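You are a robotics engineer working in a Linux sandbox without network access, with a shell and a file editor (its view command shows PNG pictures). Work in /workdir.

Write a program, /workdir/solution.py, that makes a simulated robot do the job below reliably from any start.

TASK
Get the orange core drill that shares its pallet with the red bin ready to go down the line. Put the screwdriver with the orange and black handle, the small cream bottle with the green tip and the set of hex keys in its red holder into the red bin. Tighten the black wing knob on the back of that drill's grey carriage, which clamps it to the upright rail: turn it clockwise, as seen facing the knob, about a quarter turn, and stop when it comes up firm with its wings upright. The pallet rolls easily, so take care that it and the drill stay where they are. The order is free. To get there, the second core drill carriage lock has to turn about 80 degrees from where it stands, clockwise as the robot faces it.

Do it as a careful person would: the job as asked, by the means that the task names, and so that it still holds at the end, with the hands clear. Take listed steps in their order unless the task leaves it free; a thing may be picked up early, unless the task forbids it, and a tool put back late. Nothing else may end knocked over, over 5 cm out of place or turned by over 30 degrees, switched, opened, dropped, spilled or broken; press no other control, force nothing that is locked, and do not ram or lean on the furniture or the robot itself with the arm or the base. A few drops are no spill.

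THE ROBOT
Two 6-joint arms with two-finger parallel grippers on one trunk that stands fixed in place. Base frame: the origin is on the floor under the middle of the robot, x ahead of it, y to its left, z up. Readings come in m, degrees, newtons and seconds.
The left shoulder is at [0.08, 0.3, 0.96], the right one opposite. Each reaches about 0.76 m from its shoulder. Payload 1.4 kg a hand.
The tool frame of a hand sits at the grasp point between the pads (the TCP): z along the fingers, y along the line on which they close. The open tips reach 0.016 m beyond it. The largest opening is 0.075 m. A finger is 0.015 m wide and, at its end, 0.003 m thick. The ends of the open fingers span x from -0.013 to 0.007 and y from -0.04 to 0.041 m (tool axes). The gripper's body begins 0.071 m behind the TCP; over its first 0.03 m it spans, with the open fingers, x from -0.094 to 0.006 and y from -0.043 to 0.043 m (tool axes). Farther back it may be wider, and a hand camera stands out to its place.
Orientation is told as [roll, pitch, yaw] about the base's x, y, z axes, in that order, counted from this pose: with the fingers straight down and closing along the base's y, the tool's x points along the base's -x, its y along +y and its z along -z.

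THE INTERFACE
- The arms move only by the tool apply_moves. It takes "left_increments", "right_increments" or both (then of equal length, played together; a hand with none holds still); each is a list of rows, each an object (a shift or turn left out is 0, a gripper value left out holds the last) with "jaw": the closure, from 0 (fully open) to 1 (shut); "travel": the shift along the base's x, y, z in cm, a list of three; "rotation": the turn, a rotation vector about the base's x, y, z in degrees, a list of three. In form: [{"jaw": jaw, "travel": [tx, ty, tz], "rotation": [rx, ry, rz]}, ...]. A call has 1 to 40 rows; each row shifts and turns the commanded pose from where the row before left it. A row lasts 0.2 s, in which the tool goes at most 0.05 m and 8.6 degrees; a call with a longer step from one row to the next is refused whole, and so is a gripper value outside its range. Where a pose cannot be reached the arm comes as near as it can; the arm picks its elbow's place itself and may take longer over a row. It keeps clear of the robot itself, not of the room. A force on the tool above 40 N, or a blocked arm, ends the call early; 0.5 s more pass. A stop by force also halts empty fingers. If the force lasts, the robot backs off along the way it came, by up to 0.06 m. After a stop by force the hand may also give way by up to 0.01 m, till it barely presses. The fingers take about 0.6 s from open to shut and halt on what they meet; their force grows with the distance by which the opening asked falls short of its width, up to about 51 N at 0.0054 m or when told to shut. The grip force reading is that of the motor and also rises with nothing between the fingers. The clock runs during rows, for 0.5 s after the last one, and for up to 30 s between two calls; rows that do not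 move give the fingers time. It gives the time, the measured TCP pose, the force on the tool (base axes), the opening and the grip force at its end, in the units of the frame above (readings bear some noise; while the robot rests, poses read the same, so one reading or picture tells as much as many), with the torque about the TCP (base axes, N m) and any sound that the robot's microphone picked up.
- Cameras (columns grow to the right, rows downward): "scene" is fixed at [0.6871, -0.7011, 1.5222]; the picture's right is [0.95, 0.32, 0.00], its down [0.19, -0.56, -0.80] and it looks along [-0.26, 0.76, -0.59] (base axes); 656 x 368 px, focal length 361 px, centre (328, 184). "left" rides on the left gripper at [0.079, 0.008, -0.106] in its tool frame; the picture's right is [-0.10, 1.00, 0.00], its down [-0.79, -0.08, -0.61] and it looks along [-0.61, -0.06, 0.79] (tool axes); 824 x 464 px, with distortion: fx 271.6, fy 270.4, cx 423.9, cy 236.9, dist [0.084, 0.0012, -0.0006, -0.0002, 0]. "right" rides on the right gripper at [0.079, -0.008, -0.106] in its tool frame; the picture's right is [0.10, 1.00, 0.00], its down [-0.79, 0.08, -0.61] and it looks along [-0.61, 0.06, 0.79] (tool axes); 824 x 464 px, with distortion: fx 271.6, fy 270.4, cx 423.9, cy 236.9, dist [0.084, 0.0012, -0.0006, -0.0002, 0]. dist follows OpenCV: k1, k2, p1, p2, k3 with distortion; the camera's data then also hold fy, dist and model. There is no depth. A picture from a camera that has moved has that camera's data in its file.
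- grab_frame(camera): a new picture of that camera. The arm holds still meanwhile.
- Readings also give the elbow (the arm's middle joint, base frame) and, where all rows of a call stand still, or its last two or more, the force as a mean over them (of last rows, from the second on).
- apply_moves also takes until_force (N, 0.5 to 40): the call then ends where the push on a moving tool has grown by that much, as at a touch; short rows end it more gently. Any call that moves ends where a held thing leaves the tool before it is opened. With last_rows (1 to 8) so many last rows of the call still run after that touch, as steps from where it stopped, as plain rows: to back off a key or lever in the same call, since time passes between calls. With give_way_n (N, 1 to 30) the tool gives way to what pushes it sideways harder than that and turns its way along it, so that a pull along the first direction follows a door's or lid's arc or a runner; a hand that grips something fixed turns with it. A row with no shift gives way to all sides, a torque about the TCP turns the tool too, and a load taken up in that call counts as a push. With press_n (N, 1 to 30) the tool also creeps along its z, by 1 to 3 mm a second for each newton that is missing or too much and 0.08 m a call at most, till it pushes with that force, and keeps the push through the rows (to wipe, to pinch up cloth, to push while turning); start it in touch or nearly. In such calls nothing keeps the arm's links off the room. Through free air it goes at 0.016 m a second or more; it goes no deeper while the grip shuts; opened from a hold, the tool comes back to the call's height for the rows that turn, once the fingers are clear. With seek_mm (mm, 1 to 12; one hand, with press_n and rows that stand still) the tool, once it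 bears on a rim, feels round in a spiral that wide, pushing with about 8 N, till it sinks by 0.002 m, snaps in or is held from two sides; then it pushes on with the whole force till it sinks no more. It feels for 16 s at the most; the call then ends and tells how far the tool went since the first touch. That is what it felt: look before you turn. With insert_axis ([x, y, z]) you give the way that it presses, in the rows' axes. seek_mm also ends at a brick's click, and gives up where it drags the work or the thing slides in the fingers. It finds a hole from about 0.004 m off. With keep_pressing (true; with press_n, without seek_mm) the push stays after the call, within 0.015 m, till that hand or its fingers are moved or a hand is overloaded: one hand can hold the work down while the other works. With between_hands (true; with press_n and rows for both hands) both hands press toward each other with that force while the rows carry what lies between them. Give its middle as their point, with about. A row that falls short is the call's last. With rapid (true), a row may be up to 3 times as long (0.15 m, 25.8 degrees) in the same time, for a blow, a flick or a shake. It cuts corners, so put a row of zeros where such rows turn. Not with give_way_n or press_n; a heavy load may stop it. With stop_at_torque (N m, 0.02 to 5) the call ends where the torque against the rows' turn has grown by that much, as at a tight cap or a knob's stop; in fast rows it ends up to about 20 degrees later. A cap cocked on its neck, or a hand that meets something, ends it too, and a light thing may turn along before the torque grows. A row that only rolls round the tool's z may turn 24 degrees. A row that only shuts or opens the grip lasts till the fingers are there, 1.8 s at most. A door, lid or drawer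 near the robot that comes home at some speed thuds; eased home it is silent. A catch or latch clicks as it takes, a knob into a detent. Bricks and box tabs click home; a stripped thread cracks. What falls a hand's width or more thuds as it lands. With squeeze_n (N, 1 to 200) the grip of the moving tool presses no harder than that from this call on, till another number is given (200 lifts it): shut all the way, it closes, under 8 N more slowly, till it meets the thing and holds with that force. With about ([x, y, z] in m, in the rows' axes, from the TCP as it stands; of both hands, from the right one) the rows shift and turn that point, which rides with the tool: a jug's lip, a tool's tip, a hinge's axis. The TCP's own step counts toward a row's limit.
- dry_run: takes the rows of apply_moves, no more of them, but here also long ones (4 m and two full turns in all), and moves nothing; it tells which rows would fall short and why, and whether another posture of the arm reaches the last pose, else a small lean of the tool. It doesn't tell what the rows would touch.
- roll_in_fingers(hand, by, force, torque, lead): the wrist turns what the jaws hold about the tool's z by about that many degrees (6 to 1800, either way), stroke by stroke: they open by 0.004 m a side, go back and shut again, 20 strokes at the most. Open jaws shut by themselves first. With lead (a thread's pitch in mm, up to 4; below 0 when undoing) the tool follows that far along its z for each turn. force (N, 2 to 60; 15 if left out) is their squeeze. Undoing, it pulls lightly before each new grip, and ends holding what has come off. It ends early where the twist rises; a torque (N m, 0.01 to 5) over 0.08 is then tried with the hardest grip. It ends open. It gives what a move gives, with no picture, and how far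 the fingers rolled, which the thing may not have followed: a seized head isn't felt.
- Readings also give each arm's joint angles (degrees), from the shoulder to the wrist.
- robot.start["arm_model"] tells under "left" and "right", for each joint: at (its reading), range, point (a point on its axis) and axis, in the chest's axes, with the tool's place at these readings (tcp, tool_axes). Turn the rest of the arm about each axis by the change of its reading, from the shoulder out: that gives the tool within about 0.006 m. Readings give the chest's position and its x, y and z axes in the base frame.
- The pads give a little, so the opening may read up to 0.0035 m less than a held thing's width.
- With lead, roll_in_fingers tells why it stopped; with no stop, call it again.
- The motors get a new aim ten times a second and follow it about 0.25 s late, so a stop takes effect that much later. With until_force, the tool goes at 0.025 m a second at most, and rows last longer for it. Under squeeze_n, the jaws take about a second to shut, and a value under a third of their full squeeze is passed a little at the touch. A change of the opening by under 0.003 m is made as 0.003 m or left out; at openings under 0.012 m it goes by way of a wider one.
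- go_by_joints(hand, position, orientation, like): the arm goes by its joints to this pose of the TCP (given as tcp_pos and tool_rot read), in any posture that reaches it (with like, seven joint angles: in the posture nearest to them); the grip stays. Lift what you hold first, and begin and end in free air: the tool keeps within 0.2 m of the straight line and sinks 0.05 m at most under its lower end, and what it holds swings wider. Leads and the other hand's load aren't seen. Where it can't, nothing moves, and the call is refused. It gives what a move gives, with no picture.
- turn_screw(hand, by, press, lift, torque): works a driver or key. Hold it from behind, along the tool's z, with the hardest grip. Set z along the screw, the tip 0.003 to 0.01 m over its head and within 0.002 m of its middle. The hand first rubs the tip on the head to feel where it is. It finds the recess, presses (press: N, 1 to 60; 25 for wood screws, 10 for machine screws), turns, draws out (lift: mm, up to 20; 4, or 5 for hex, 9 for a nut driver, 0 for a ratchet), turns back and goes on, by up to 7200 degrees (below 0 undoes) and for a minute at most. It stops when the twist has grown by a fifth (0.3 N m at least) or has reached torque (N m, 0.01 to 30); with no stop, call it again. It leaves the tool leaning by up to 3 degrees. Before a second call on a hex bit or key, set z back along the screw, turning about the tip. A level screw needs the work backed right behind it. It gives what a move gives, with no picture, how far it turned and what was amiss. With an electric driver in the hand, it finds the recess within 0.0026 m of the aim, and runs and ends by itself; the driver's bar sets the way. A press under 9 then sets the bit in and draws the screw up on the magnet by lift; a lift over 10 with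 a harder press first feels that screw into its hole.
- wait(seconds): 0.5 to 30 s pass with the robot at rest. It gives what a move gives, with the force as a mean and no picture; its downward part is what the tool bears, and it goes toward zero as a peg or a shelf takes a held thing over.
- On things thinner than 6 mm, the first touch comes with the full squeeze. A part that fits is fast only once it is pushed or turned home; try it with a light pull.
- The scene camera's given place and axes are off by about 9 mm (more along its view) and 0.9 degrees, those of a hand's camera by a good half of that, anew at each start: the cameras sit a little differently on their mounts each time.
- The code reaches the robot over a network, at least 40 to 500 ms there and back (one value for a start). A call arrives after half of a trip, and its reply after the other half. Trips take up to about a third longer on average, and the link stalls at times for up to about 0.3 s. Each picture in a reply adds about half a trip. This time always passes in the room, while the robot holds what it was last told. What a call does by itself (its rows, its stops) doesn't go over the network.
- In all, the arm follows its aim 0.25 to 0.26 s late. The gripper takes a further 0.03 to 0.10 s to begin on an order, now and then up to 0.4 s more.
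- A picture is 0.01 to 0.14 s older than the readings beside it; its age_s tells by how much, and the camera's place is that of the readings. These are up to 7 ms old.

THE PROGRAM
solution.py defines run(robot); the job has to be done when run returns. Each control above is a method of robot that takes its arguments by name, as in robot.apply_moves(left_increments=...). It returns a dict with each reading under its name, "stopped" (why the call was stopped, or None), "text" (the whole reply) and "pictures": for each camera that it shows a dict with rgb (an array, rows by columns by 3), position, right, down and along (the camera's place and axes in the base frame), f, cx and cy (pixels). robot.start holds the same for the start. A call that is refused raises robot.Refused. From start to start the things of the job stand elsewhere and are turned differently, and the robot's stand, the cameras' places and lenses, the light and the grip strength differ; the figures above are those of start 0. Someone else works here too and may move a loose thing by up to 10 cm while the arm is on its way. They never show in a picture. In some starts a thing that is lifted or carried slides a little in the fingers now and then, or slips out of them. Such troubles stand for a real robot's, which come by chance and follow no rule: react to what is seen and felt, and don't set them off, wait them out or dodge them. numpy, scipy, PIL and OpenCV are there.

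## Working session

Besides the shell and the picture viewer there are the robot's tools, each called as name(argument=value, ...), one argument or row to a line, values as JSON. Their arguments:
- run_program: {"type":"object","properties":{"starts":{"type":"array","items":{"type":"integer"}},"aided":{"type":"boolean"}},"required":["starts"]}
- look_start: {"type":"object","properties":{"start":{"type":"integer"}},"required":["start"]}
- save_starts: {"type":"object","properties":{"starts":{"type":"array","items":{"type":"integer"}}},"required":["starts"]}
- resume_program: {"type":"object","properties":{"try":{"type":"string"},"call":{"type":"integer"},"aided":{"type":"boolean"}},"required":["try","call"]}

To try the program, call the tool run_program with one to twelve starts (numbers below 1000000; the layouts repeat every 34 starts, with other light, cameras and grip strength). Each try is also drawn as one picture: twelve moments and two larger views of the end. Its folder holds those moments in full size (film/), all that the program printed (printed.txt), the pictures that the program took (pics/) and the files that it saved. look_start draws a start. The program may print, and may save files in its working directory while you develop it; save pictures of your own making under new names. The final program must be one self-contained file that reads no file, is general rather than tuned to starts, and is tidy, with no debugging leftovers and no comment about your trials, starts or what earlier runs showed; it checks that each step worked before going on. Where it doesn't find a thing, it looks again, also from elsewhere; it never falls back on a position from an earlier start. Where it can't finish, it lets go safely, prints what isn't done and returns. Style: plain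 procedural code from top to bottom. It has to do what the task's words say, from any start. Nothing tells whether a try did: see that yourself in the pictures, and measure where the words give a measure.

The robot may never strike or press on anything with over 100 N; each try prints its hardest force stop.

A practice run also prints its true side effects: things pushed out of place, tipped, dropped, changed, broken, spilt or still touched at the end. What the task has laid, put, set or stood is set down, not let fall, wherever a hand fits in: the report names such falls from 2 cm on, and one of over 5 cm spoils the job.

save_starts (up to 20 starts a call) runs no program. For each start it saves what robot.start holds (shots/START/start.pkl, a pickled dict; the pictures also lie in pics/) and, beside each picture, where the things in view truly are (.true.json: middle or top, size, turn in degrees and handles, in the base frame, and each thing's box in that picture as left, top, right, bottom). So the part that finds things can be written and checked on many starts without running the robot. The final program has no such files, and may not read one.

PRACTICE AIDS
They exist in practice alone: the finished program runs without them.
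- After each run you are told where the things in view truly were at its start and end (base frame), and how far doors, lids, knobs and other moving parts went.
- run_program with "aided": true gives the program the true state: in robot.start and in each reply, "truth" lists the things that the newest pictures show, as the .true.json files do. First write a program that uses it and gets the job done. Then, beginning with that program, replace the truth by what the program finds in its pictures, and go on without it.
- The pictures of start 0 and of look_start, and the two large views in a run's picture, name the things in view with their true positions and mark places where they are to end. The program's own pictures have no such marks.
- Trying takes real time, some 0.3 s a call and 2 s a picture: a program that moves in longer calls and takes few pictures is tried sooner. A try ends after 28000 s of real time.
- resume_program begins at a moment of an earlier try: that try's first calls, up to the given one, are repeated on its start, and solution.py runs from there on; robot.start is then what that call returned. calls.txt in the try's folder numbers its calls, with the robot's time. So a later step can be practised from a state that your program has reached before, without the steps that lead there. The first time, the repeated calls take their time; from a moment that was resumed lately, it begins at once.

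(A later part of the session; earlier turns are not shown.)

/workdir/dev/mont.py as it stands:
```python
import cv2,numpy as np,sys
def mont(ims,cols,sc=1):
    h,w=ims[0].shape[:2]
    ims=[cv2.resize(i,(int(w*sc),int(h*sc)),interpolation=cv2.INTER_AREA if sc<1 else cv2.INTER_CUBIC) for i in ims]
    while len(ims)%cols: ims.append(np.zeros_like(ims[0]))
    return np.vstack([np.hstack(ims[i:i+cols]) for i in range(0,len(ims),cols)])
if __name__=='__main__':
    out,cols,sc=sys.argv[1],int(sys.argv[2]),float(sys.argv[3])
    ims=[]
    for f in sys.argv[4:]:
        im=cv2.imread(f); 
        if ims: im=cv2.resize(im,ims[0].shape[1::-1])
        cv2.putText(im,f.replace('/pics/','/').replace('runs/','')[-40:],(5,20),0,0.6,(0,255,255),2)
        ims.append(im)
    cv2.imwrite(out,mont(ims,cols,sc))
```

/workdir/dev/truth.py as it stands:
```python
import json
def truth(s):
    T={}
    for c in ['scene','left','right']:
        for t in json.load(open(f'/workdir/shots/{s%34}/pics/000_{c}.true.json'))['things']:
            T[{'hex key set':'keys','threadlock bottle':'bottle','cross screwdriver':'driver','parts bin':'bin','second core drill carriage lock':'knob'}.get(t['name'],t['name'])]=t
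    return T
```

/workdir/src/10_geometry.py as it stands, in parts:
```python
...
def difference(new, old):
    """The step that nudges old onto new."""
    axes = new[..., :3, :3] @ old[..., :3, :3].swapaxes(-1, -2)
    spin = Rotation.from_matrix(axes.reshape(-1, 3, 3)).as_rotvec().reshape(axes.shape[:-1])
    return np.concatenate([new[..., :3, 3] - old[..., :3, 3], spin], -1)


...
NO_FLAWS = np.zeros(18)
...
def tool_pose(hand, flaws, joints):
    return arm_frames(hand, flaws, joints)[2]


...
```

View /tmp/m.png

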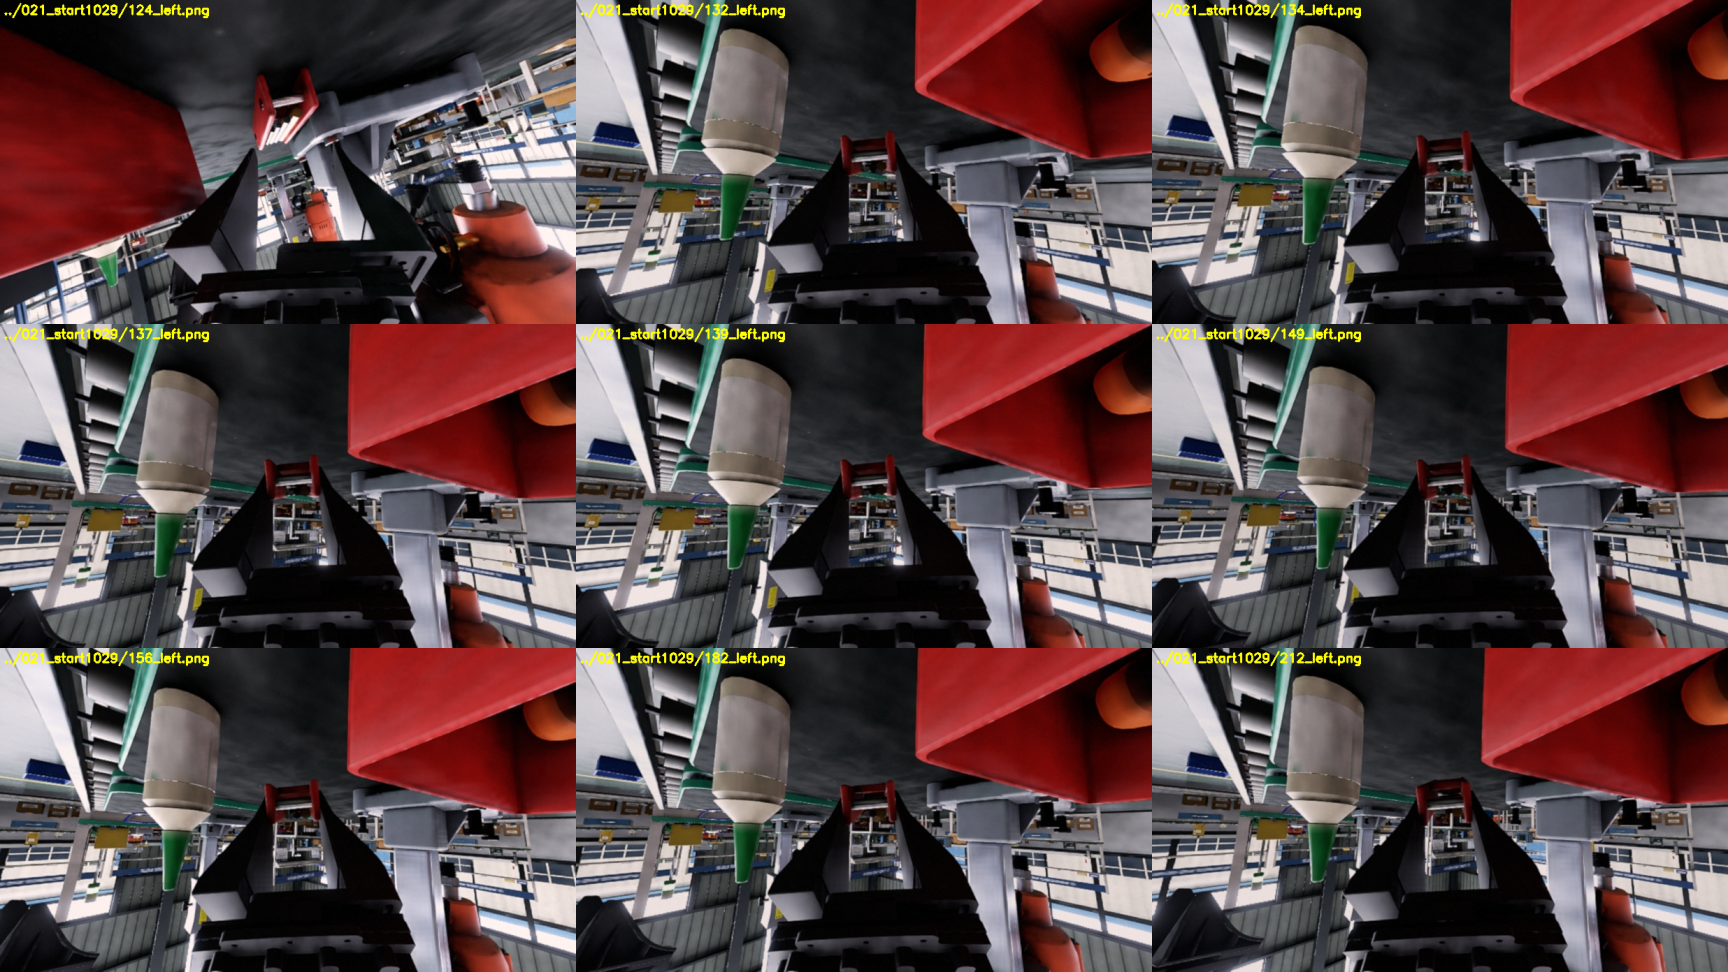

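run_program(
  starts=[1029],
  aided=true,
)

```text
start 1029: the program ran to its end; ended at 1061 s after 321 calls; force stops 1, the hardest at 40 N; side effects: none; picture: runs/022_start1029/film.png
truly, at the start (base frame, m): hex key set middle [0.687, 0.031, 0.734], turned 87.0 degrees; parts bin middle [0.525, 0.132, 0.755], turned -164.0 degrees; threadlock bottle middle [0.674, -0.089, 0.782], turned 70.0 degrees; cross screwdriver middle [0.492, -0.226, 0.735], turned -64.0 degrees; second core drill carriage lock middle [0.704, -0.042, 1.094], turned to 90.0 degrees (shut 0.0, open 180.0)
truly, at the end (base frame, m): hex key set middle [0.554, -0.034, 0.738], turned 174.0 degrees; parts bin middle [0.523, 0.131, 0.755], turned -165.0 degrees; threadlock bottle middle [0.461, -0.104, 0.782], turned 152.0 degrees; cross screwdriver middle [0.526, 0.123, 0.739], turned -44.0 degrees; second core drill carriage lock middle [0.704, -0.043, 1.093], turned to 180.0 degrees (shut 0.0, open 180.0); third core drill carriage lock middle [0.734, 0.619, 1.09], turned to 0.0 degrees (shut 0.0, open 180.0)
truly, parts that move: second core drill carriage lock turns from 0 (shut) to 180 (open) degrees: 90 at the start, 90 to 180 on the way, 180 at the end; second core drill feed shaft turns from 0 (shut) to 360 (open) degrees: 1.3 at the start, 1.3 to 2.6 on the way, 2.6 at the end; second core drill switch turns from -25 (shut) to 25 (open) degrees: -25 at the start, -25 to -25 on the way, -25 at the end; second core drill carriage slides from 0 (shut) to 256 (open) mm: -0.3 at the start, -0.6 to -0.3 on the way, -0.6 at the end; second core drill water valve turns from 0 (shut) to 80 (open) degrees: 0 at the start, 0 to 0.1 on the way, 0.1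 at the end; second pallet turntable turns from 0 (shut) to 360 (open) degrees: -0 at the start, -0.1 to -0 on the way, -0 at the end; conveyor roller turns from 0 (shut) to 360 (open) degrees: -0 at the start, -1.2 to 0.2 on the way, -1.2 at the end; conveyor roller turns from 0 (shut) to 360 (open) degrees: -0 at the start, -1.2 to 0.2 on the way, -1.2 at the end
Trying again: the screwdriver slipped out.
Trying again: the place of the screwdriver has changed.
Trying again: the place of the hex keys has changed.
Trying again: the left arm was stopped.
Trying again: the hex keys can't be reached that way.
Trying again: the hex keys slipped out.
Trying again: no spot for the hex keys was found.
Trying again: no spot for the hex keys was found.
Trying again: no spot for the hex keys was found.
Trying again: no spot for the hex keys was found.
Trying again: no spot for the hex keys was found.
Trying again: no spot for the hex keys was found.
Trying again: no spot for the hex keys was found.
Not done: putting the hex keys into the bin.
Not done: putting the bottle into the bin.
```

```bash
cd /workdir && grep -n "" runs/022_start1029/log.txt | sed -n '75,200p' | cut -c1-230 | grep -v " look .*LOST | scre"
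```

```text
75:[  315]   glide left [ 498.7 -160.8  779.5] err [-0.1 -1.2 -2.3] 0.4 F [0.1, 0.0, 1.5] w 52.9
76:[  315] look 44 left links 6 play 1.0: bin -12,-3,0 0.2 | knob -18,2,-0 0.2 | bott -15,-0,0 | hex  -15,0,0 -0.7 | scre -16,1,1 -1.1 
77:[  321]   glide left [ 499.3 -160.2  739.5] err [-0.6 -1.3  0.1] 0.3 F [2.8, -2.9, -0.7] w 52.9
78:[  323]   jaw left 0 -> 32.7
79:[  325]   glide left [ 498.2 -160.6  828.4] err [ 0.3  0.7 -4.8] 0.2 F [-0.5, 1.9, -2.7] w 31.5
80:[  330] look 45 left links 6 play 0.9: bin -14,-1,0 -0.4 | knob -18,2,-0 0.2 | bott -15,-0,0 | hex  -14,0,0 -1.1 | scre -15,3,5 0.2 grip [-33.6   0.   32.8]
81:[  330] PLAN call 129 screwdriver left bin=True cost 5.6 tilt 30 open 53 spot [513.2 132.6 753.7] drop 15
82:[  337]   glide left [479.5 163.3 839.9] err [ 0.   0.3 -1.1] 0.1 F [3.1, -0.6, -1.4] w 31.5
83:[  341]   glide left [479.5 163.3 764.9] err [ 5.1 -3.   1.3] 1.4 F [-1.5, 0.5, 1.2] w 31.5
84:[  343]    TRUTH moved screwdriver [ -7.  -3. -17.] tilt 22 
85:[  343]   jaw left 44 -> 44.4
86:[  345]   glide left [481.5 165.3 790.9] err [ 1.9 -1.9  1.1] 0.5 F [0.9, -0.8, -1.3] w 44.4
87:[  346]   glide left [483.4 163.4 852. ] err [ 2.   0.8 -1.5] 0.1 F [-0.2, -1.4, -2.0] w 44.4
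88:[  346] look 46 left links 6 play 0.9: bin -14,-1,0 -0.4 | knob -18,2,-0 0.2 | bott -15,-0,0 | hex  -13,1,0 -1.1 | scre -15,2,-2 2.6 
89:[  346] PLAN call 139 hex keys left bin=False cost 21.3 tilt 50 open 59 spot [492.  -75.2 735.7] drop 2
90:[  357]   jaw left 59 -> 59.3
92:[  361] SETBACK call 142 the place of the hex keys has changed
93:[  373]   jaw left 0 -> 0.0
104:[  423]   search hex keys 10 True
105:[  423] PLAN call 164 hex keys left bin=False cost 21.7 tilt 50 open 59 spot [520.3 -73.4 735.7] drop 2
106:[  441]   jaw left 59 -> 59.1
107:[  446] look 58 left links 1 play 0.3: bin -13,-3,0 0.6 | knob -18,2,-0 0.2 | bott -12,-1,0 | hex  -10,-3,0 -1.3 | scre -15,1,-3 0.6 
108:[  450]   glide left [671.   69.2 782.7] err [-0.3 -0.6 -1.4] 0.6 F [-6.3, 1.4, 2.0] w 59.1
109:[  450] look 59 left links 0 play 0.0: bin -11,-1,0 1.0 | knob -18,2,-0 0.2 | bott -9,-1,0 | hex  -9,-2,0 -1.7 | scre -14,2,-3 0.9 
110:[  455]    STOPPED stopped in row 2 (left hand): the force on the tool passed its limit at 40 N (the readings are from after the stop); the commanded pose is now the measured one
111:[  455] SETBACK call 172 the left arm was stopped
112:[  458] PLAN call 173 bottle right bin=False cost 2.4 tilt 53 open 73 spot [448.5 -97.6 784. ] drop 2
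113:[  468]   jaw right 73 -> 74.1
114:[  474] look 60 right links 6 play 0.9: bin -9,-1,0 2.0 | knob -18,2,-0 0.2 | bott -10,1,0 | hex  -16,0,0 0.3 | scre -12,2,-3 0.9 
115:[  478]   glide right [661.8 -87.8 811.3] err [-2.3  0.9 -3.1] 1.4 F [-7.5, -3.4, 2.9] w 74.1
116:[  478] look 61 right links 6 play 1.2: bin -9,-1,0 2.0 | knob -18,2,-0 0.2 | bott -11,1,0 | hex  -16,-1,0 -0.1 | scre -12,2,-3 0.9 
117:[  484]   glide right [661.  -88.3 771.3] err [-1.6  0.6 -1.7] 0.9 F [0.8, 1.1, -0.4] w 74.1
118:[  486]   jaw right 0 -> 37.0
119:[  488]   glide right [659.6 -88.7 859.4] err [-0.8 -0.5 -5.1] 1.2 F [0.3, 0.4, -3.5] w 37.0
120:[  494] look 62 right links 6 play 0.7: bin -15,2,0 1.2 | knob -18,2,-0 0.2 | bott -15,3,-2 | hex  -16,-0,0 0.4 | scre -18,5,-3 0.1 grip [-12.9  -0.   -5.8]
121:[  494] PLAN call 187 bottle right bin=False cost 1.4 tilt 53 open 73 spot [448.5 -97.5 784. ] drop 2
122:[  500]   glide right [ 448.5 -100.8  845.2] err [-0.3 -1.2  0.5] 0.4 F [3.7, 1.4, -1.5] w 36.8
123:[  504]   glide right [ 448.5 -100.8  770.2] err [-2.  -1.7 -2.3] 1.0 F [0.0, -0.2, -1.8] w 36.8
124:[  507]   jaw right 50 -> 49.9
125:[  508]   glide right [ 445.7 -103.1  796.6] err [-0.6 -0.6  0.6] 0.6 F [-0.7, 0.4, -2.3] w 49.9
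126:[  510]   glide right [ 445.1 -103.7  857.2] err [-0.5 -0.5  0.4] 0.6 F [2.5, 1.1, -2.0] w 49.9
127:[  510] look 63 right links 6 play 0.5: bin -16,3,0 1.7 | knob -18,2,-0 0.2 | bott -15,2,0 | hex  -16,-0,0 0.3 | scre -18,6,-3 0.7 
128:[  510] PLAN call 197 hex keys left bin=False cost 22.0 tilt 49 open 60 spot [571.4 -44.6 735.7] drop 2
129:[  525]   jaw left 60 -> 59.1
130:[  529] look 64 left links 2 play 0.5: bin -14,1,0 2.6 | knob -18,2,-0 0.2 | bott -12,-0,0 | hex  -9,-4,0 -0.5 | scre -16,4,-3 1.5 
131:[  533]   glide left [673.3  68.  782.7] err [ 0.6 -0.9 -2.8] 0.3 F [2.2, -0.9, 0.3] w 59.1
132:[  533] look 65 left links 1 play 0.2: bin -13,1,0 2.7 | knob -18,2,-0 0.2 | bott -11,-1,0 | hex  -8,-3,0 -0.6 | scre -15,5,-3 1.6 
133:[  533] SETBACK call 202 the hex keys can't be reached that way
134:[  538] PLAN call 203 hex keys left bin=False cost 28.0 tilt 54 open 62 spot [ 472.8 -242.7  738.5] drop 5
135:[  538]   jaw left 62 -> 59.1
136:[  547] look 66 left links 3 play 0.3: bin -13,-0,0 2.2 | knob -18,2,-0 0.2 | bott -11,-1,0 | hex  -9,-5,0 -1.0 | scre -15,3,-3 1.1 
137:[  552]   glide left [672.8  66.5 783.1] err [-1.5  0.9 -2.6] 0.6 F [-6.5, 2.8, 2.1] w 59.1
138:[  552] look 67 left links 3 play 0.8: bin -14,1,0 1.7 | knob -18,2,-0 0.2 | bott -13,-1,0 | hex  -10,-4,0 -1.2 | scre -16,4,-3 0.7 
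139:[  556]   glide left [678.3  69.4 744.7] err [ 0.  -1.3 -0.6] 0.3 F [-9.7, 2.6, 2.1] w 59.1
140:[  558]    TRUTH moved hex keys [ 9. -4.  2.] tilt 6 
141:[  558]   jaw left 0 -> 39.6
142:[  560]    STOPPED stopped in row 8 (left hand): the held thing left the tool; the commanded pose is now the measured one
143:[  560] SETBACK call 211 the hex keys slipped out
149:[  604]   jaw right 0 -> 0.0
155:[  625]   search hex keys 10 True
156:[  625] PLAN call 235 hex keys left bin=False cost 17.1 tilt 49 open 56 spot [573.7 -43.6 739.6] drop 2
157:[  647]   jaw left 56 -> 55.7
158:[  651] look 78 left links 4 play 0.7: bin -12,-3,0 0.5 | knob -18,2,-0 0.2 | bott -13,-1,0 | hex  -11,-2,0 -0.3 | scre -15,2,-4 -0.5 
159:[  656]   glide left [665.1  79.1 782.7] err [-2.2 -0.4 -2.2] 0.2 F [-7.1, 1.4, 0.5] w 55.7
160:[  656] look 79 left links 3 play 0.2: bin -12,-3,0 0.5 | knob -18,2,-0 0.2 | bott -13,-1,0 | hex  -10,-2,0 -0.7 | scre -14,2,-4 -0.4 
161:[  663]   glide left [672.8  80.6 744.3] err [ 3.9 -0.1 -0.6] 1.2 F [-3.1, 0.7, 2.9] w 55.4
162:[  665]    TRUTH moved hex keys [7. 2. 3.] tilt 103 
163:[  665]   jaw left 0 -> 27.6
164:[  667]   glide left [674.9  81.1 831.5] err [-4.5  1.5  5.6] 0.9 F [-32.1, 6.6, -3.7] w 27.6
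165:[  676] look 80 left links 6 play 1.2: bin -11,-4,0 1.7 | knob -18,2,-0 0.2 | bott -14,-1,0 | hex  -4,1,14 3.0 | scre -13,1,-4 0.7 grip [-13.8  -0.   47. ]
166:[  676] PLAN call 248 hex keys left bin=False cost 7.9 tilt 49 open 56 spot [574.4 -43.6 739.5] drop 2
167:[  686] look 81 left links 6 play 1.2: bin -11,-2,0 1.7 | knob -18,2,-0 0.2 | bott -13,-1,0 | hex  -4,1,15 3.2 | scre -13,3,-4 0.7 grip [-14.1   0.   46.7]
168:[  686] PLAN call 250 hex keys left bin=False cost 7.9 tilt 49 open 56 spot [575.5 -43.2 739.5] drop 2
169:[  697] look 82 left links 6 play 1.0: bin -9,-2,0 1.9 | knob -18,2,-0 0.2 | bott -13,-1,0 | hex  -5,1,14 3.1 | scre -11,2,-4 1.0 grip [-14.  -0.  47.]
170:[  697] PLAN call 252 hex keys left bin=False cost 7.9 tilt 49 open 56 spot [577.  -44.1 739.5] drop 2
171:[  705] look 83 left links 6 play 0.6: bin -9,-2,0 2.0 | knob -18,2,-0 0.2 | bott -14,-1,0 | hex  -5,1,14 2.7 | scre -11,2,-4 1.1 grip [-14.  -0.  47.]
172:[  705] PLAN call 254 hex keys left bin=False cost 7.9 tilt 49 open 56 spot [576.8 -44.4 739.5] drop 2
173:[  714] look 84 left links 6 play 0.6: bin -8,-3,0 2.4 | knob -18,2,-0 0.2 | bott -14,-0,0 | hex  -5,1,13 2.5 | scre -10,1,-4 1.5 grip [-14.3  -0.   46.7]
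174:[  714] PLAN call 256 hex keys left bin=False cost 8.0 tilt 49 open 56 spot [577.5 -44.7 739.5] drop 2
175:[  714] SETBACK call 256 no spot for the hex keys was found
176:[  725] look 85 left links 6 play 0.7: bin -8,-2,0 2.9 | knob -18,2,-0 0.2 | bott -13,-0,0 | hex  -7,0,13 2.8 | scre -9,2,-4 1.9 grip [-14.7   0.   46.5]
177:[  725] PLAN call 258 hex keys left bin=False cost 8.1 tilt 49 open 56 spot [577.5 -44.7 739.5] drop 2
178:[  734] look 86 left links 6 play 0.5: bin -8,-3,0 3.2 | knob -18,2,-0 0.2 | bott -14,-0,0 | hex  -7,1,13 2.3 | scre -9,1,-4 2.3 grip [-14.8   0.   46.6]
179:[  734] PLAN call 260 hex keys left bin=False cost 8.1 tilt 49 open 56 spot [577.8 -45.4 739.5] drop 2
180:[  742] look 87 left links 6 play 0.4: bin -8,-2,0 3.1 | knob -18,2,-0 0.2 | bott -13,-0,0 | hex  -7,0,13 2.4 | scre -9,2,-4 2.1 grip [-14.9   0.   46.6]
181:[  742] PLAN call 262 hex keys left bin=False cost 8.1 tilt 49 open 56 spot [578.6 -44.9 739.5] drop 2
182:[  750] look 88 left links 6 play 0.8: bin -7,-2,0 3.1 | knob -18,2,-0 0.2 | bott -12,-2,0 | hex  -8,0,12 1.6 | scre -8,2,-4 2.2 grip [-15.1  -0.   46.2]
183:[  750] PLAN call 264 hex keys left bin=False cost 8.1 tilt 49 open 56 spot [578.6 -44.9 739.5] drop 2
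184:[  759] look 89 left links 6 play 0.9: bin -7,-2,0 3.0 | knob -18,2,-0 0.2 | bott -12,-3,0 | hex  -9,1,11 2.3 | scre -8,2,-4 2.0 grip [-14.8   0.   46.4]
185:[  759] PLAN call 266 hex keys left bin=False cost 8.1 tilt 49 open 56 spot [578.7 -44.8 739.5] drop 2
186:[  759] SETBACK call 266 no spot for the hex keys was found
187:[  769] look 90 left links 6 play 0.6: bin -7,-4,0 3.6 | knob -18,2,-0 0.2 | bott -11,-3,0 | hex  -9,-0,10 2.3 | scre -8,0,-4 2.6 grip [-14.9   0.   46.4]
188:[  769] PLAN call 268 hex keys left bin=False cost 8.2 tilt 49 open 56 spot [579.4 -45.8 739.5] drop 2
189:[  778] look 91 left links 6 play 0.6: bin -7,-3,0 3.7 | knob -18,2,-0 0.2 | bott -10,-3,0 | hex  -9,1,11 1.5 | scre -8,1,-4 2.7 grip [-14.7  -0.   46.7]
190:[  778] PLAN call 270 hex keys left bin=False cost 8.2 tilt 49 open 56 spot [579.4 -45.8 739.6] drop 2
191:[  786] look 92 left links 6 play 0.4: bin -7,-3,0 3.8 | knob -18,2,-0 0.2 | bott -10,-3,0 | hex  -9,0,10 1.6 | scre -8,1,-4 2.8 grip [-14.5  -0.   46.9]
192:[  786] PLAN call 272 hex keys left bin=False cost 8.2 tilt 49 open 56 spot [579.4 -45.8 739.6] drop 2
193:[  797] look 93 left links 6 play 0.5: bin -8,-3,0 3.6 | knob -18,2,-0 0.2 | bott -10,-4,0 | hex  -8,0,10 1.7 | scre -8,1,-4 2.7 grip [-14.6  -0.   46.8]
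194:[  797] PLAN call 274 hex keys left bin=False cost 8.2 tilt 49 open 56 spot [579.7 -45.4 739.5] drop 2
195:[  806] look 94 left links 6 play 0.6: bin -8,-3,0 3.6 | knob -18,2,-0 0.2 | bott -10,-3,0 | hex  -9,0,10 1.5 | scre -8,1,-4 2.7 grip [-14.5  -0.   46.9]
196:[  806] PLAN call 276 hex keys left bin=False cost 8.2 tilt 49 open 56 spot [580.5 -45.4 739.5] drop 2
197:[  806] SETBACK call 276 no spot for the hex keys was found
198:[  815] look 95 left links 6 play 0.6: bin -8,-3,0 3.9 | knob -18,2,-0 0.2 | bott -10,-4,0 | hex  -9,0,9 1.8 | scre -8,1,-4 3.0 grip [-14.6  -0.   46.9]
199:[  815] PLAN call 278 hex keys left bin=False cost 8.2 tilt 49 open 56 spot [579.4 -45.5 739.7] drop 2
200:[  824] look 96 left links 6 play 0.6: bin -8,-3,0 3.4 | knob -18,2,-0 0.2 | bott -9,-4,0 | hex  -9,0,9 1.9 | scre -9,1,-4 2.4 grip [-14.6  -0.   47.1]
```

```bash
cd /workdir/dev && cat load.py | head -30; python - <<'E'
import gzip,pickle,numpy as np,sys
sys.path.insert(0,'/workdir/dev')
np.set_printoptions(precision=1,suppress=True,linewidth=220)
job=pickle.load(gzip.open('../runs/022_start1029/job.pkl.gz'))
D=np.pi/180
for d in job.drives:
    if 440<d['t']<458 or 640<d['t']<730:
        print(round(d['t']),d['hand'],len(d['rows']),'bef',d['before']/D,'aim',d['aim']/D,'now',d['joints']/D,'sag',d['sag']/D,d['F'],d['stopped'])
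        print('      ',[l for l in d['text'].split('\n') if ':' not in l[:22]][:3])
print(job.fit['left'])
E
```

```text
import sys,time,glob,pickle,os; sys.path.insert(0,'/workdir/dev')
for f in sorted(glob.glob('/workdir/src/*.py')): exec(compile(open(f).read(),f,'exec'))
from truth import truth
from mont import mont
np.set_printoptions(precision=2,suppress=True,linewidth=170)
def true_poses(s):
    T=truth(s); P={}
    for n,k in (('bin','bin'),('bottle','bottle'),('hex keys','keys'),('screwdriver','driver')):
        t=T[k]; R=about(Z,(t['yaw']+90*(n=='bin'))*DEG); P[n]=frame(t['centre'],R@STANDING if n=='bottle' else R)
    k=T['knob']['centre']; P['drill']=frame([k[0],k[1],MAT_Z],about(Z,0.02)); return P
def perr(n,p,t):
    a=np.degrees(np.arctan2(p[1,0],p[0,0])-np.arctan2(t[1,0],t[0,0])); m=180 if n=='bin' else 360
    return f"{n[:4]} {(p[:3,3]-t[:3,3])[0]*1000:.0f},{(p[:3,3]-t[:3,3])[1]*1000:.0f},"+(f"{(a+m/2)%m-m/2:.1f}" if n!='bottle' else f'up{p[2,0]:.1f}')
def overlay(job,view,rgb):
    im=cv2.cvtColor(rgb,cv2.COLOR_RGB2BGR); eye=view.camera[:3,3]; ways=np.float32(view.camera[:3,:3])@ray_grid(view.lens,view.shape); D=np.full(ways.shape[1],np.inf); L=np.zeros(len(D),int)
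    for k,(n,p) in enumerate(job.pose.items()):
        if n in job.lost: continue
        d,pt=cast([q for q in THINGS[n].parts if q.paint>CLUTTER],p,eye,ways); L=np.where(d<D,pt.astype(int)+20*k,L); D=np.minimum(d,D)
    L=np.where(view.colours==UNSEEN,-1,L).reshape(232,412); e=np.zeros(L.shape,bool); e[:-1]|=L[:-1]!=L[1:]; e[:,:-1]|=L[:,:-1]!=L[:,1:]
    r,c=np.nonzero(e); im[2*r+1,2*c+1]=im[2*r,2*c+1]=im[2*r+1,2*c]=(255,255,0)
    return im
def load_job(run):
    import gzip,json
    job=pickle.load(gzip.open(f'/workdir/runs/{run}/job.pkl.gz')); files=sorted(glob.glob(f'/workdir/runs/{run}/pics/*_left.png')+glob.glob(f'/workdir/runs/{run}/pics/*_right.png'))
    pics=[dict(json.load(open(f[:-3]+'json')),rgb=cv2.imread(f)[...,::-1].copy()) for f in files]
    return job,pics
def load_run(run):
    """job with views rebuilt from the run's pictures, and their rgbs"""
    job,pics=load_job(run); old=job.views; job.views=[]; job.mat_colour=dict.fromkeys(HANDS,np.full(3,0.2)); job.doubts=Counter(); rgbs=[]; op=dict(job.opening)
    for i,v in enumerate(old):
440 right 12 bef [20.5 20.  70.  61.3 -6.3 83.6] aim [-25.3   9.2 105.4  44.8   0.3  -0.3] now [-25.5   9.8 104.8  45.5  -0.2  -0.2] sag [0. 0. 0. 0. 0. 0.] [4.7, -1.4, 1.1] None
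       ["right joints allow a turn about the tool's z of: [120.0, -120.0]"]
441 left 1 bef [ 25.    9.8 105.4  44.3   0.1  -0.4] aim [ 25.3   9.2 105.4  44.8  -0.3   0.3] now [ 25.1   9.8 105.4  44.3   0.2  -0.4] sag [0. 0. 0. 0. 0. 0.] [2.1, 1.3, 0.4] None
       ["left joints allow a turn about the tool's z of: [120.0, -120.0]"]
446 left 16 bef [ 25.1   9.8 105.4  44.3   0.2  -0.4] aim [-15.3  70.5  39.1  27.1  34.7  51.1] now [-15.3  69.7  40.2  26.8  34.4  50.5] sag [0. 0. 0. 0. 0. 0.] [-11.3, 2.9, -0.2] None
       ["left joints allow a turn about the tool's z of: [60.0, -20.0]"]
450 left 5 bef [-15.3  69.4  40.8  26.3  34.6  50.4] aim [-15.2  76.6  38.4  21.6  33.6  51.1] now [-15.2  76.4  37.8  22.5  34.4  50.8] sag [0. 0. 0. 0. 0. 0.] [-6.3, 1.4, 2.0] None
       ["left joints allow a turn about the tool's z of: [60.0, -10.0]"]
454 left 5 bef [-15.2  76.2  38.2  22.1  34.5  50.7] aim [-14.5  85.9  28.1  23.5  33.6  51.6] now [-14.3  84.8  24.   21.7  34.7  51.1] sag [0. 0. 0. 0. 0. 0.] [-13.9, 3.6, 7.0] None
       ["left joints allow a turn about the tool's z of: [60.0, 0.0]"]
455 left 7 bef [-14.3  84.8  24.   21.7  34.7  51.1] aim [-15.   86.1  29.2  23.7  33.9  51.6] now [-14.3  86.   26.1  21.1  37.2  51. ] sag [0. 0. 0. 0. 0. 0.] [-14.4, 3.8, -1.0] stopped in row 2 (left hand): the force on the tool passed its limit at 40 N (the readings are from after the stop); the commanded pose is now the measured one
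       ["left joints allow a turn about the tool's z of: [60.0, 0.0]", 'stopped in row 2 (left hand): the force on the tool passed its limit at 40 N (the readings are from after the stop); the commanded pose is now the measured one']
458 left 7 bef [-14.3  86.   26.1  21.1  37.2  51. ] aim [-15.1  64.9  50.6  17.2  36.5  50.2] now [-15.   65.8  46.5  18.7  36.   50.6] sag [0. 0. 0. 0. 0. 0.] [15.9, -3.0, -0.7] None
       ["left joints allow a turn about the tool's z of: [60.0, -40.0]"]
646 right 11 bef [19.5 16.4 72.3 62.3 -7.2 85.4] aim [-25.3   9.2 105.4  44.8   0.3  -0.3] now [-25.1  11.5 103.8  45.8  -0.4   0.3] sag [0. 0. 0. 0. 0. 0.] [3.1, -1.6, 1.1] None
       ["right joints allow a turn about the tool's z of: [120.0, -120.0]"]
647 left 1 bef [ 25.5   9.7 104.9  45.1   0.1   0.4] aim [ 25.3   9.2 105.4  44.8  -0.3   0.3] now [ 25.4   9.7 105.   45.   -0.1   0.3] sag [0. 0. 0. 0. 0. 0.] [3.4, 2.3, 0.7] None
       ["left joints allow a turn about the tool's z of: [120.0, -120.0]"]
651 left 16 bef [ 25.4   9.7 105.   45.   -0.1   0.3] aim [-14.6  68.   43.5  26.7  35.2  53.5] now [-14.5  67.3  43.7  26.7  35.   53.3] sag [0. 0. 0. 0. 0. 0.] [-9.3, 1.6, 0.0] None
       ["left joints allow a turn about the tool's z of: [60.0, -30.0]"]
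656 left 5 bef [-14.5  66.9  44.4  26.2  35.1  53.2] aim [-14.4  75.3  40.6  23.4  36.   54.9] now [-14.4  73.8  42.8  22.5  35.6  54.3] sag [0. 0. 0. 0. 0. 0.] [-7.1, 1.4, 0.5] None
       ["left joints allow a turn about the tool's z of: [60.0, -20.0]"]
660 left 4 bef [-14.4  73.5  43.4  22.1  35.7  54.2] aim [-13.7  83.9  31.6  24.6  36.5  55.6] now [-13.9  82.1  34.1  23.2  36.3  55.1] sag [0. 0. 0. 0. 0. 0.] [-13.6, 2.4, 2.5] None
       ["left joints allow a turn about the tool's z of: [60.0, -10.0]"]
662 left 2 bef [-13.9  82.1  34.1  23.2  36.3  55.1] aim [-14.2  84.5  31.3  24.8  35.8  55.7] now [-14.1  83.   32.3  24.   36.3  55.4] sag [0. 0. 0. 0. 0. 0.] [-10.4, 2.2, 3.6] None
       ["left joints allow a turn about the tool's z of: [60.0, -10.0]"]
663 left 2 bef [-14.1  83.   32.3  24.   36.3  55.4] aim [-13.7  84.5  31.3  24.8  35.7  55. ] now [-13.8  83.1  32.6  22.4  36.3  55.2] sag [0. 0. 0. 0. 0. 0.] [-3.1, 0.7, 2.9] None
       ["left joints allow a turn about the tool's z of: [60.0, -10.0]"]
665 left 1 bef [-13.8  83.1  32.6  22.4  36.3  55.2] aim [-13.7  84.5  31.3  24.8  35.7  55. ] now [-13.8  84.   31.   24.1  36.3  55.3] sag [0. 0. 0. 0. 0. 0.] [9.2, -1.4, 1.8] None
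       ["left joints allow a turn about the tool's z of: [60.0, -10.0]"]
667 left 8 bef [-13.8  84.   31.   24.1  36.3  55.3] aim [-13.7  75.5  23.   36.3  36.7  55.1] now [-13.7  75.5  25.9  38.3  36.2  55.1] sag [ 0.   0.9  0.6  1.7 -0.9 -0.1] [-32.1, 6.6, -3.7] None
       ["left joints allow a turn about the tool's z of: [60.0, 0.0]"]
676 left 20 bef [-13.7  75.5  25.9  38.3  36.2  55.1] aim [-42.   50.5  68.3  16.3 -28.4 -32. ] now [-41.3  50.1  79.3   9.4 -22.9 -34.8] sag [0.  0.9 0.6 1.8 0.7 0. ] [6.0, -4.6, -3.2] None
       ["left joints allow a turn about the tool's z of: [150.0, -80.0]"]
686 left 5 bef [-41.3  49.8  79.7   9.1 -23.  -34.9] aim [-42.8  47.5  70.8  13.7 -30.6 -31. ] now [-41.9  47.1  83.    7.  -24.2 -34.8] sag [0.  0.9 0.6 1.9 0.8 0. ] [-0.7, 1.0, -3.3] None
       ["left joints allow a turn about the tool's z of: [150.0, -80.0]"]
697 left 5 bef [-41.9  47.   83.1   6.9 -24.3 -34.9] aim [-42.6  49.2  70.8  13.4 -30.4 -30.6] now [-41.7  47.1  82.8   6.3 -24.4 -34.3] sag [0.  0.9 0.6 1.9 0.8 0. ] [-4.0, 3.8, -1.2] None
       ["left joints allow a turn about the tool's z of: [150.0, -80.0]"]
705 left 4 bef [-41.8  47.1  82.7   6.5 -24.5 -34.4] aim [-42.8  49.4  71.1  12.6 -30.9 -30.5] now [-41.7  47.5  82.6   5.9 -24.3 -34.1] sag [0.  0.9 0.6 1.9 0.8 0. ] [-0.5, -0.6, -2.6] None
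       ["left joints allow a turn about the tool's z of: [150.0, -80.0]"]
714 left 4 bef [-41.9  47.6  82.7   5.8 -24.5 -34.2] aim [-42.9  49.6  70.8  12.9 -31.4 -31. ] now [-42.   47.7  82.8   5.9 -25.2 -34.7] sag [0.  0.9 0.6 1.9 0.8 0. ] [-3.8, 5.0, -1.5] None
       ["left joints allow a turn about the tool's z of: [150.0, -80.0]"]
725 left 4 bef [-42.   47.6  82.9   5.8 -25.4 -34.7] aim [-43.1  49.7  70.9  12.3 -32.1 -31.3] now [-42.3  47.9  82.4   5.7 -25.7 -35.1] sag [0.  0.9 0.6 1.9 0.8 0. ] [-2.6, 3.2, -1.4] None
       ["left joints allow a turn about the tool's z of: [150.0, -80.0]"]
[ 0.7  1.3 -0.   1.5  0.7  0.3  0.5  0.5 -0.2  0.2 -0.7 -0.1  0.6  0.5  0.8  0.4 -1.2  0.1]
```

```bash
cd /workdir/dev && python - <<'E'
import gzip,pickle,numpy as np,sys,glob
from load import *
np.set_printoptions(precision=1,suppress=True,linewidth=220)
job=pickle.load(gzip.open('../runs/022_start1029/job.pkl.gz'))
D=np.pi/180
for d in job.drives:
    if round(d['t']) in (667,676,686):
        print(d['t']); print(d['text']); 
        print('err',difference(tool_pose('left',NO_FLAWS,d['joints']),tool_pose('left',NO_FLAWS,d['aim']))*[1e3,1e3,1e3,57,57,57])
        if round(d['t'])==667: print(d['rows'])
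E
```

```text
667.4
time_s: 667.4
left_tcp_pos: [0.6817, 0.0768, 0.8449]
left_tool_rot: [23.9, -47.7, -93.2]
left_ft_force: [-32.1, 6.6, -3.7]
left_torque: [-0.03, -0.07, 0.0]
left_grip_width: 0.0276
left_finger_force: 40.4
left_joint angles: [13.8, 75.4, 0.0, 26.2, 38.1, 53.8, -55.1]
left_elbow: [0.3278, 0.2338, 1.0268]
right_tcp_pos: [0.3824, -0.4498, 0.9265]
right_tool_rot: [0.4, -19.0, -25.4]
right_ft_force: [3.2, -1.2, 1.3]
right_torque: [0.06, 0.02, -0.02]
right_grip_width: 0.0
right_finger_force: 31.0
right_joint angles: [-25.1, 11.3, 0.0, 104.0, 45.6, 89.7, 0.3]
right_elbow: [0.125, -0.3299, 1.219]
left joints allow a turn about the tool's z of: [60.0, 0.0]
chest position: [-0.0, -0.0001, 0.96]
chest axes: [[1.0, 0.0, 0.0], [0.0, 1.0, 0.0], [0.0, 0.0, 1.0]]
stops so far: 1, the hardest at 40 N
err [-14.1   3.7 -25.1   1.5   4.7   0.2]
[{'travel': [0.8003332440416844, -0.32142036133907537, 1.7378549691379197], 'rotation': [-0.9092532836598805, -2.3326668847513155, -0.3114361907179443]}, {'travel': [0.7445989903012706, -0.30687809300114083, 1.765047258075625], 'rotation': [-0.892631847381868, -2.3270456134733624, -0.3239371525950513]}, {'travel': [0.0059996228141900865, 0.010744560978430406, 1.9251558045191075], 'rotation': [-0.05203841339175007, -0.17100662403544264, -0.013178370259945485]}, {'travel': [0.2131421158203306, -0.038958693079156614, 1.872825083341867], 'rotation': [-0.16921752295906506, -0.7001566070195075, -0.00016938313524913985]}, {'travel': [-0.07424005409391032, 0.03650493147032974, 1.9383254258386273], 'rotation': [0.002104236810587389, -0.0016595691736622168, -0.00022270260933222343]}, {'travel': [-0.08009302972651344, 0.0378694748790126, 1.9379983160830117], 'rotation': [0.0022677352013758217, -0.0009847033564891923, -0.00022255120065323944]},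 {'travel': [-0.14314325875842693, 0.05321112480576179, 1.9339099524468328], 'rotation': [0.002809863695367034, 0.0012054098778325802, -0.00022343630244812916]}, {}]
676.3
time_s: 676.3
left_tcp_pos: [0.5226, -0.0505, 0.8184]
left_tool_rot: [-11.1, -45.1, 6.9]
left_ft_force: [6.0, -4.6, -3.2]
left_torque: [0.04, 0.06, -0.05]
left_grip_width: 0.0276
left_finger_force: 39.5
left_joint angles: [41.3, 50.0, 0.0, 79.3, 9.5, 112.9, 34.8]
left_elbow: [0.2271, 0.153, 1.1298]
right_tcp_pos: [0.3824, -0.4495, 0.9263]
right_tool_rot: [0.5, -18.9, -25.4]
right_ft_force: [0.2, -0.2, 0.2]
right_torque: [-0.01, 0.01, -0.02]
right_grip_width: 0.0
right_finger_force: 31.2
right_joint angles: [-25.1, 11.4, 0.0, 104.1, 45.6, 89.6, 0.3]
right_elbow: [0.1251, -0.3308, 1.219]
left joints allow a turn about the tool's z of: [150.0, -80.0]
chest position: [-0.0, -0.0001, 0.96]
chest axes: [[1.0, 0.0, 0.0], [0.0, 1.0, 0.0], [0.0, 0.0, 1.0]]
stops so far: 1, the hardest at 40 N
err [-25.4  10.4 -53.9  -2.7   5.6  -1.1]
686.2
time_s: 686.2
left_tcp_pos: [0.5173, -0.0493, 0.8303]
left_tool_rot: [-12.0, -46.9, 7.8]
left_ft_force: [-0.7, 1.0, -3.3]
left_torque: [-0.11, 0.07, -0.02]
left_grip_width: 0.0276
left_finger_force: 40.2
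left_joint angles: [41.9, 47.1, 0.0, 83.0, 6.9, 114.2, 34.8]
left_elbow: [0.2192, 0.158, 1.1401]
right_tcp_pos: [0.3825, -0.4495, 0.9264]
right_tool_rot: [0.5, -18.9, -25.4]
right_ft_force: [0.0, -0.8, -0.5]
right_torque: [0.03, 0.04, 0.01]
right_grip_width: 0.0
right_finger_force: 31.7
right_joint angles: [-25.1, 11.4, 0.0, 104.1, 45.6, 89.6, 0.3]
right_elbow: [0.1251, -0.3308, 1.219]
left joints allow a turn about the tool's z of: [150.0, -80.0]
chest position: [-0.0, -0.0001, 0.96]
chest axes: [[1.0, 0.0, 0.0], [0.0, 1.0, 0.0], [0.0, 0.0, 1.0]]
stops so far: 1, the hardest at 40 N
err [-30.2  12.9 -64.6  -2.8   7.2  -1.3]
```

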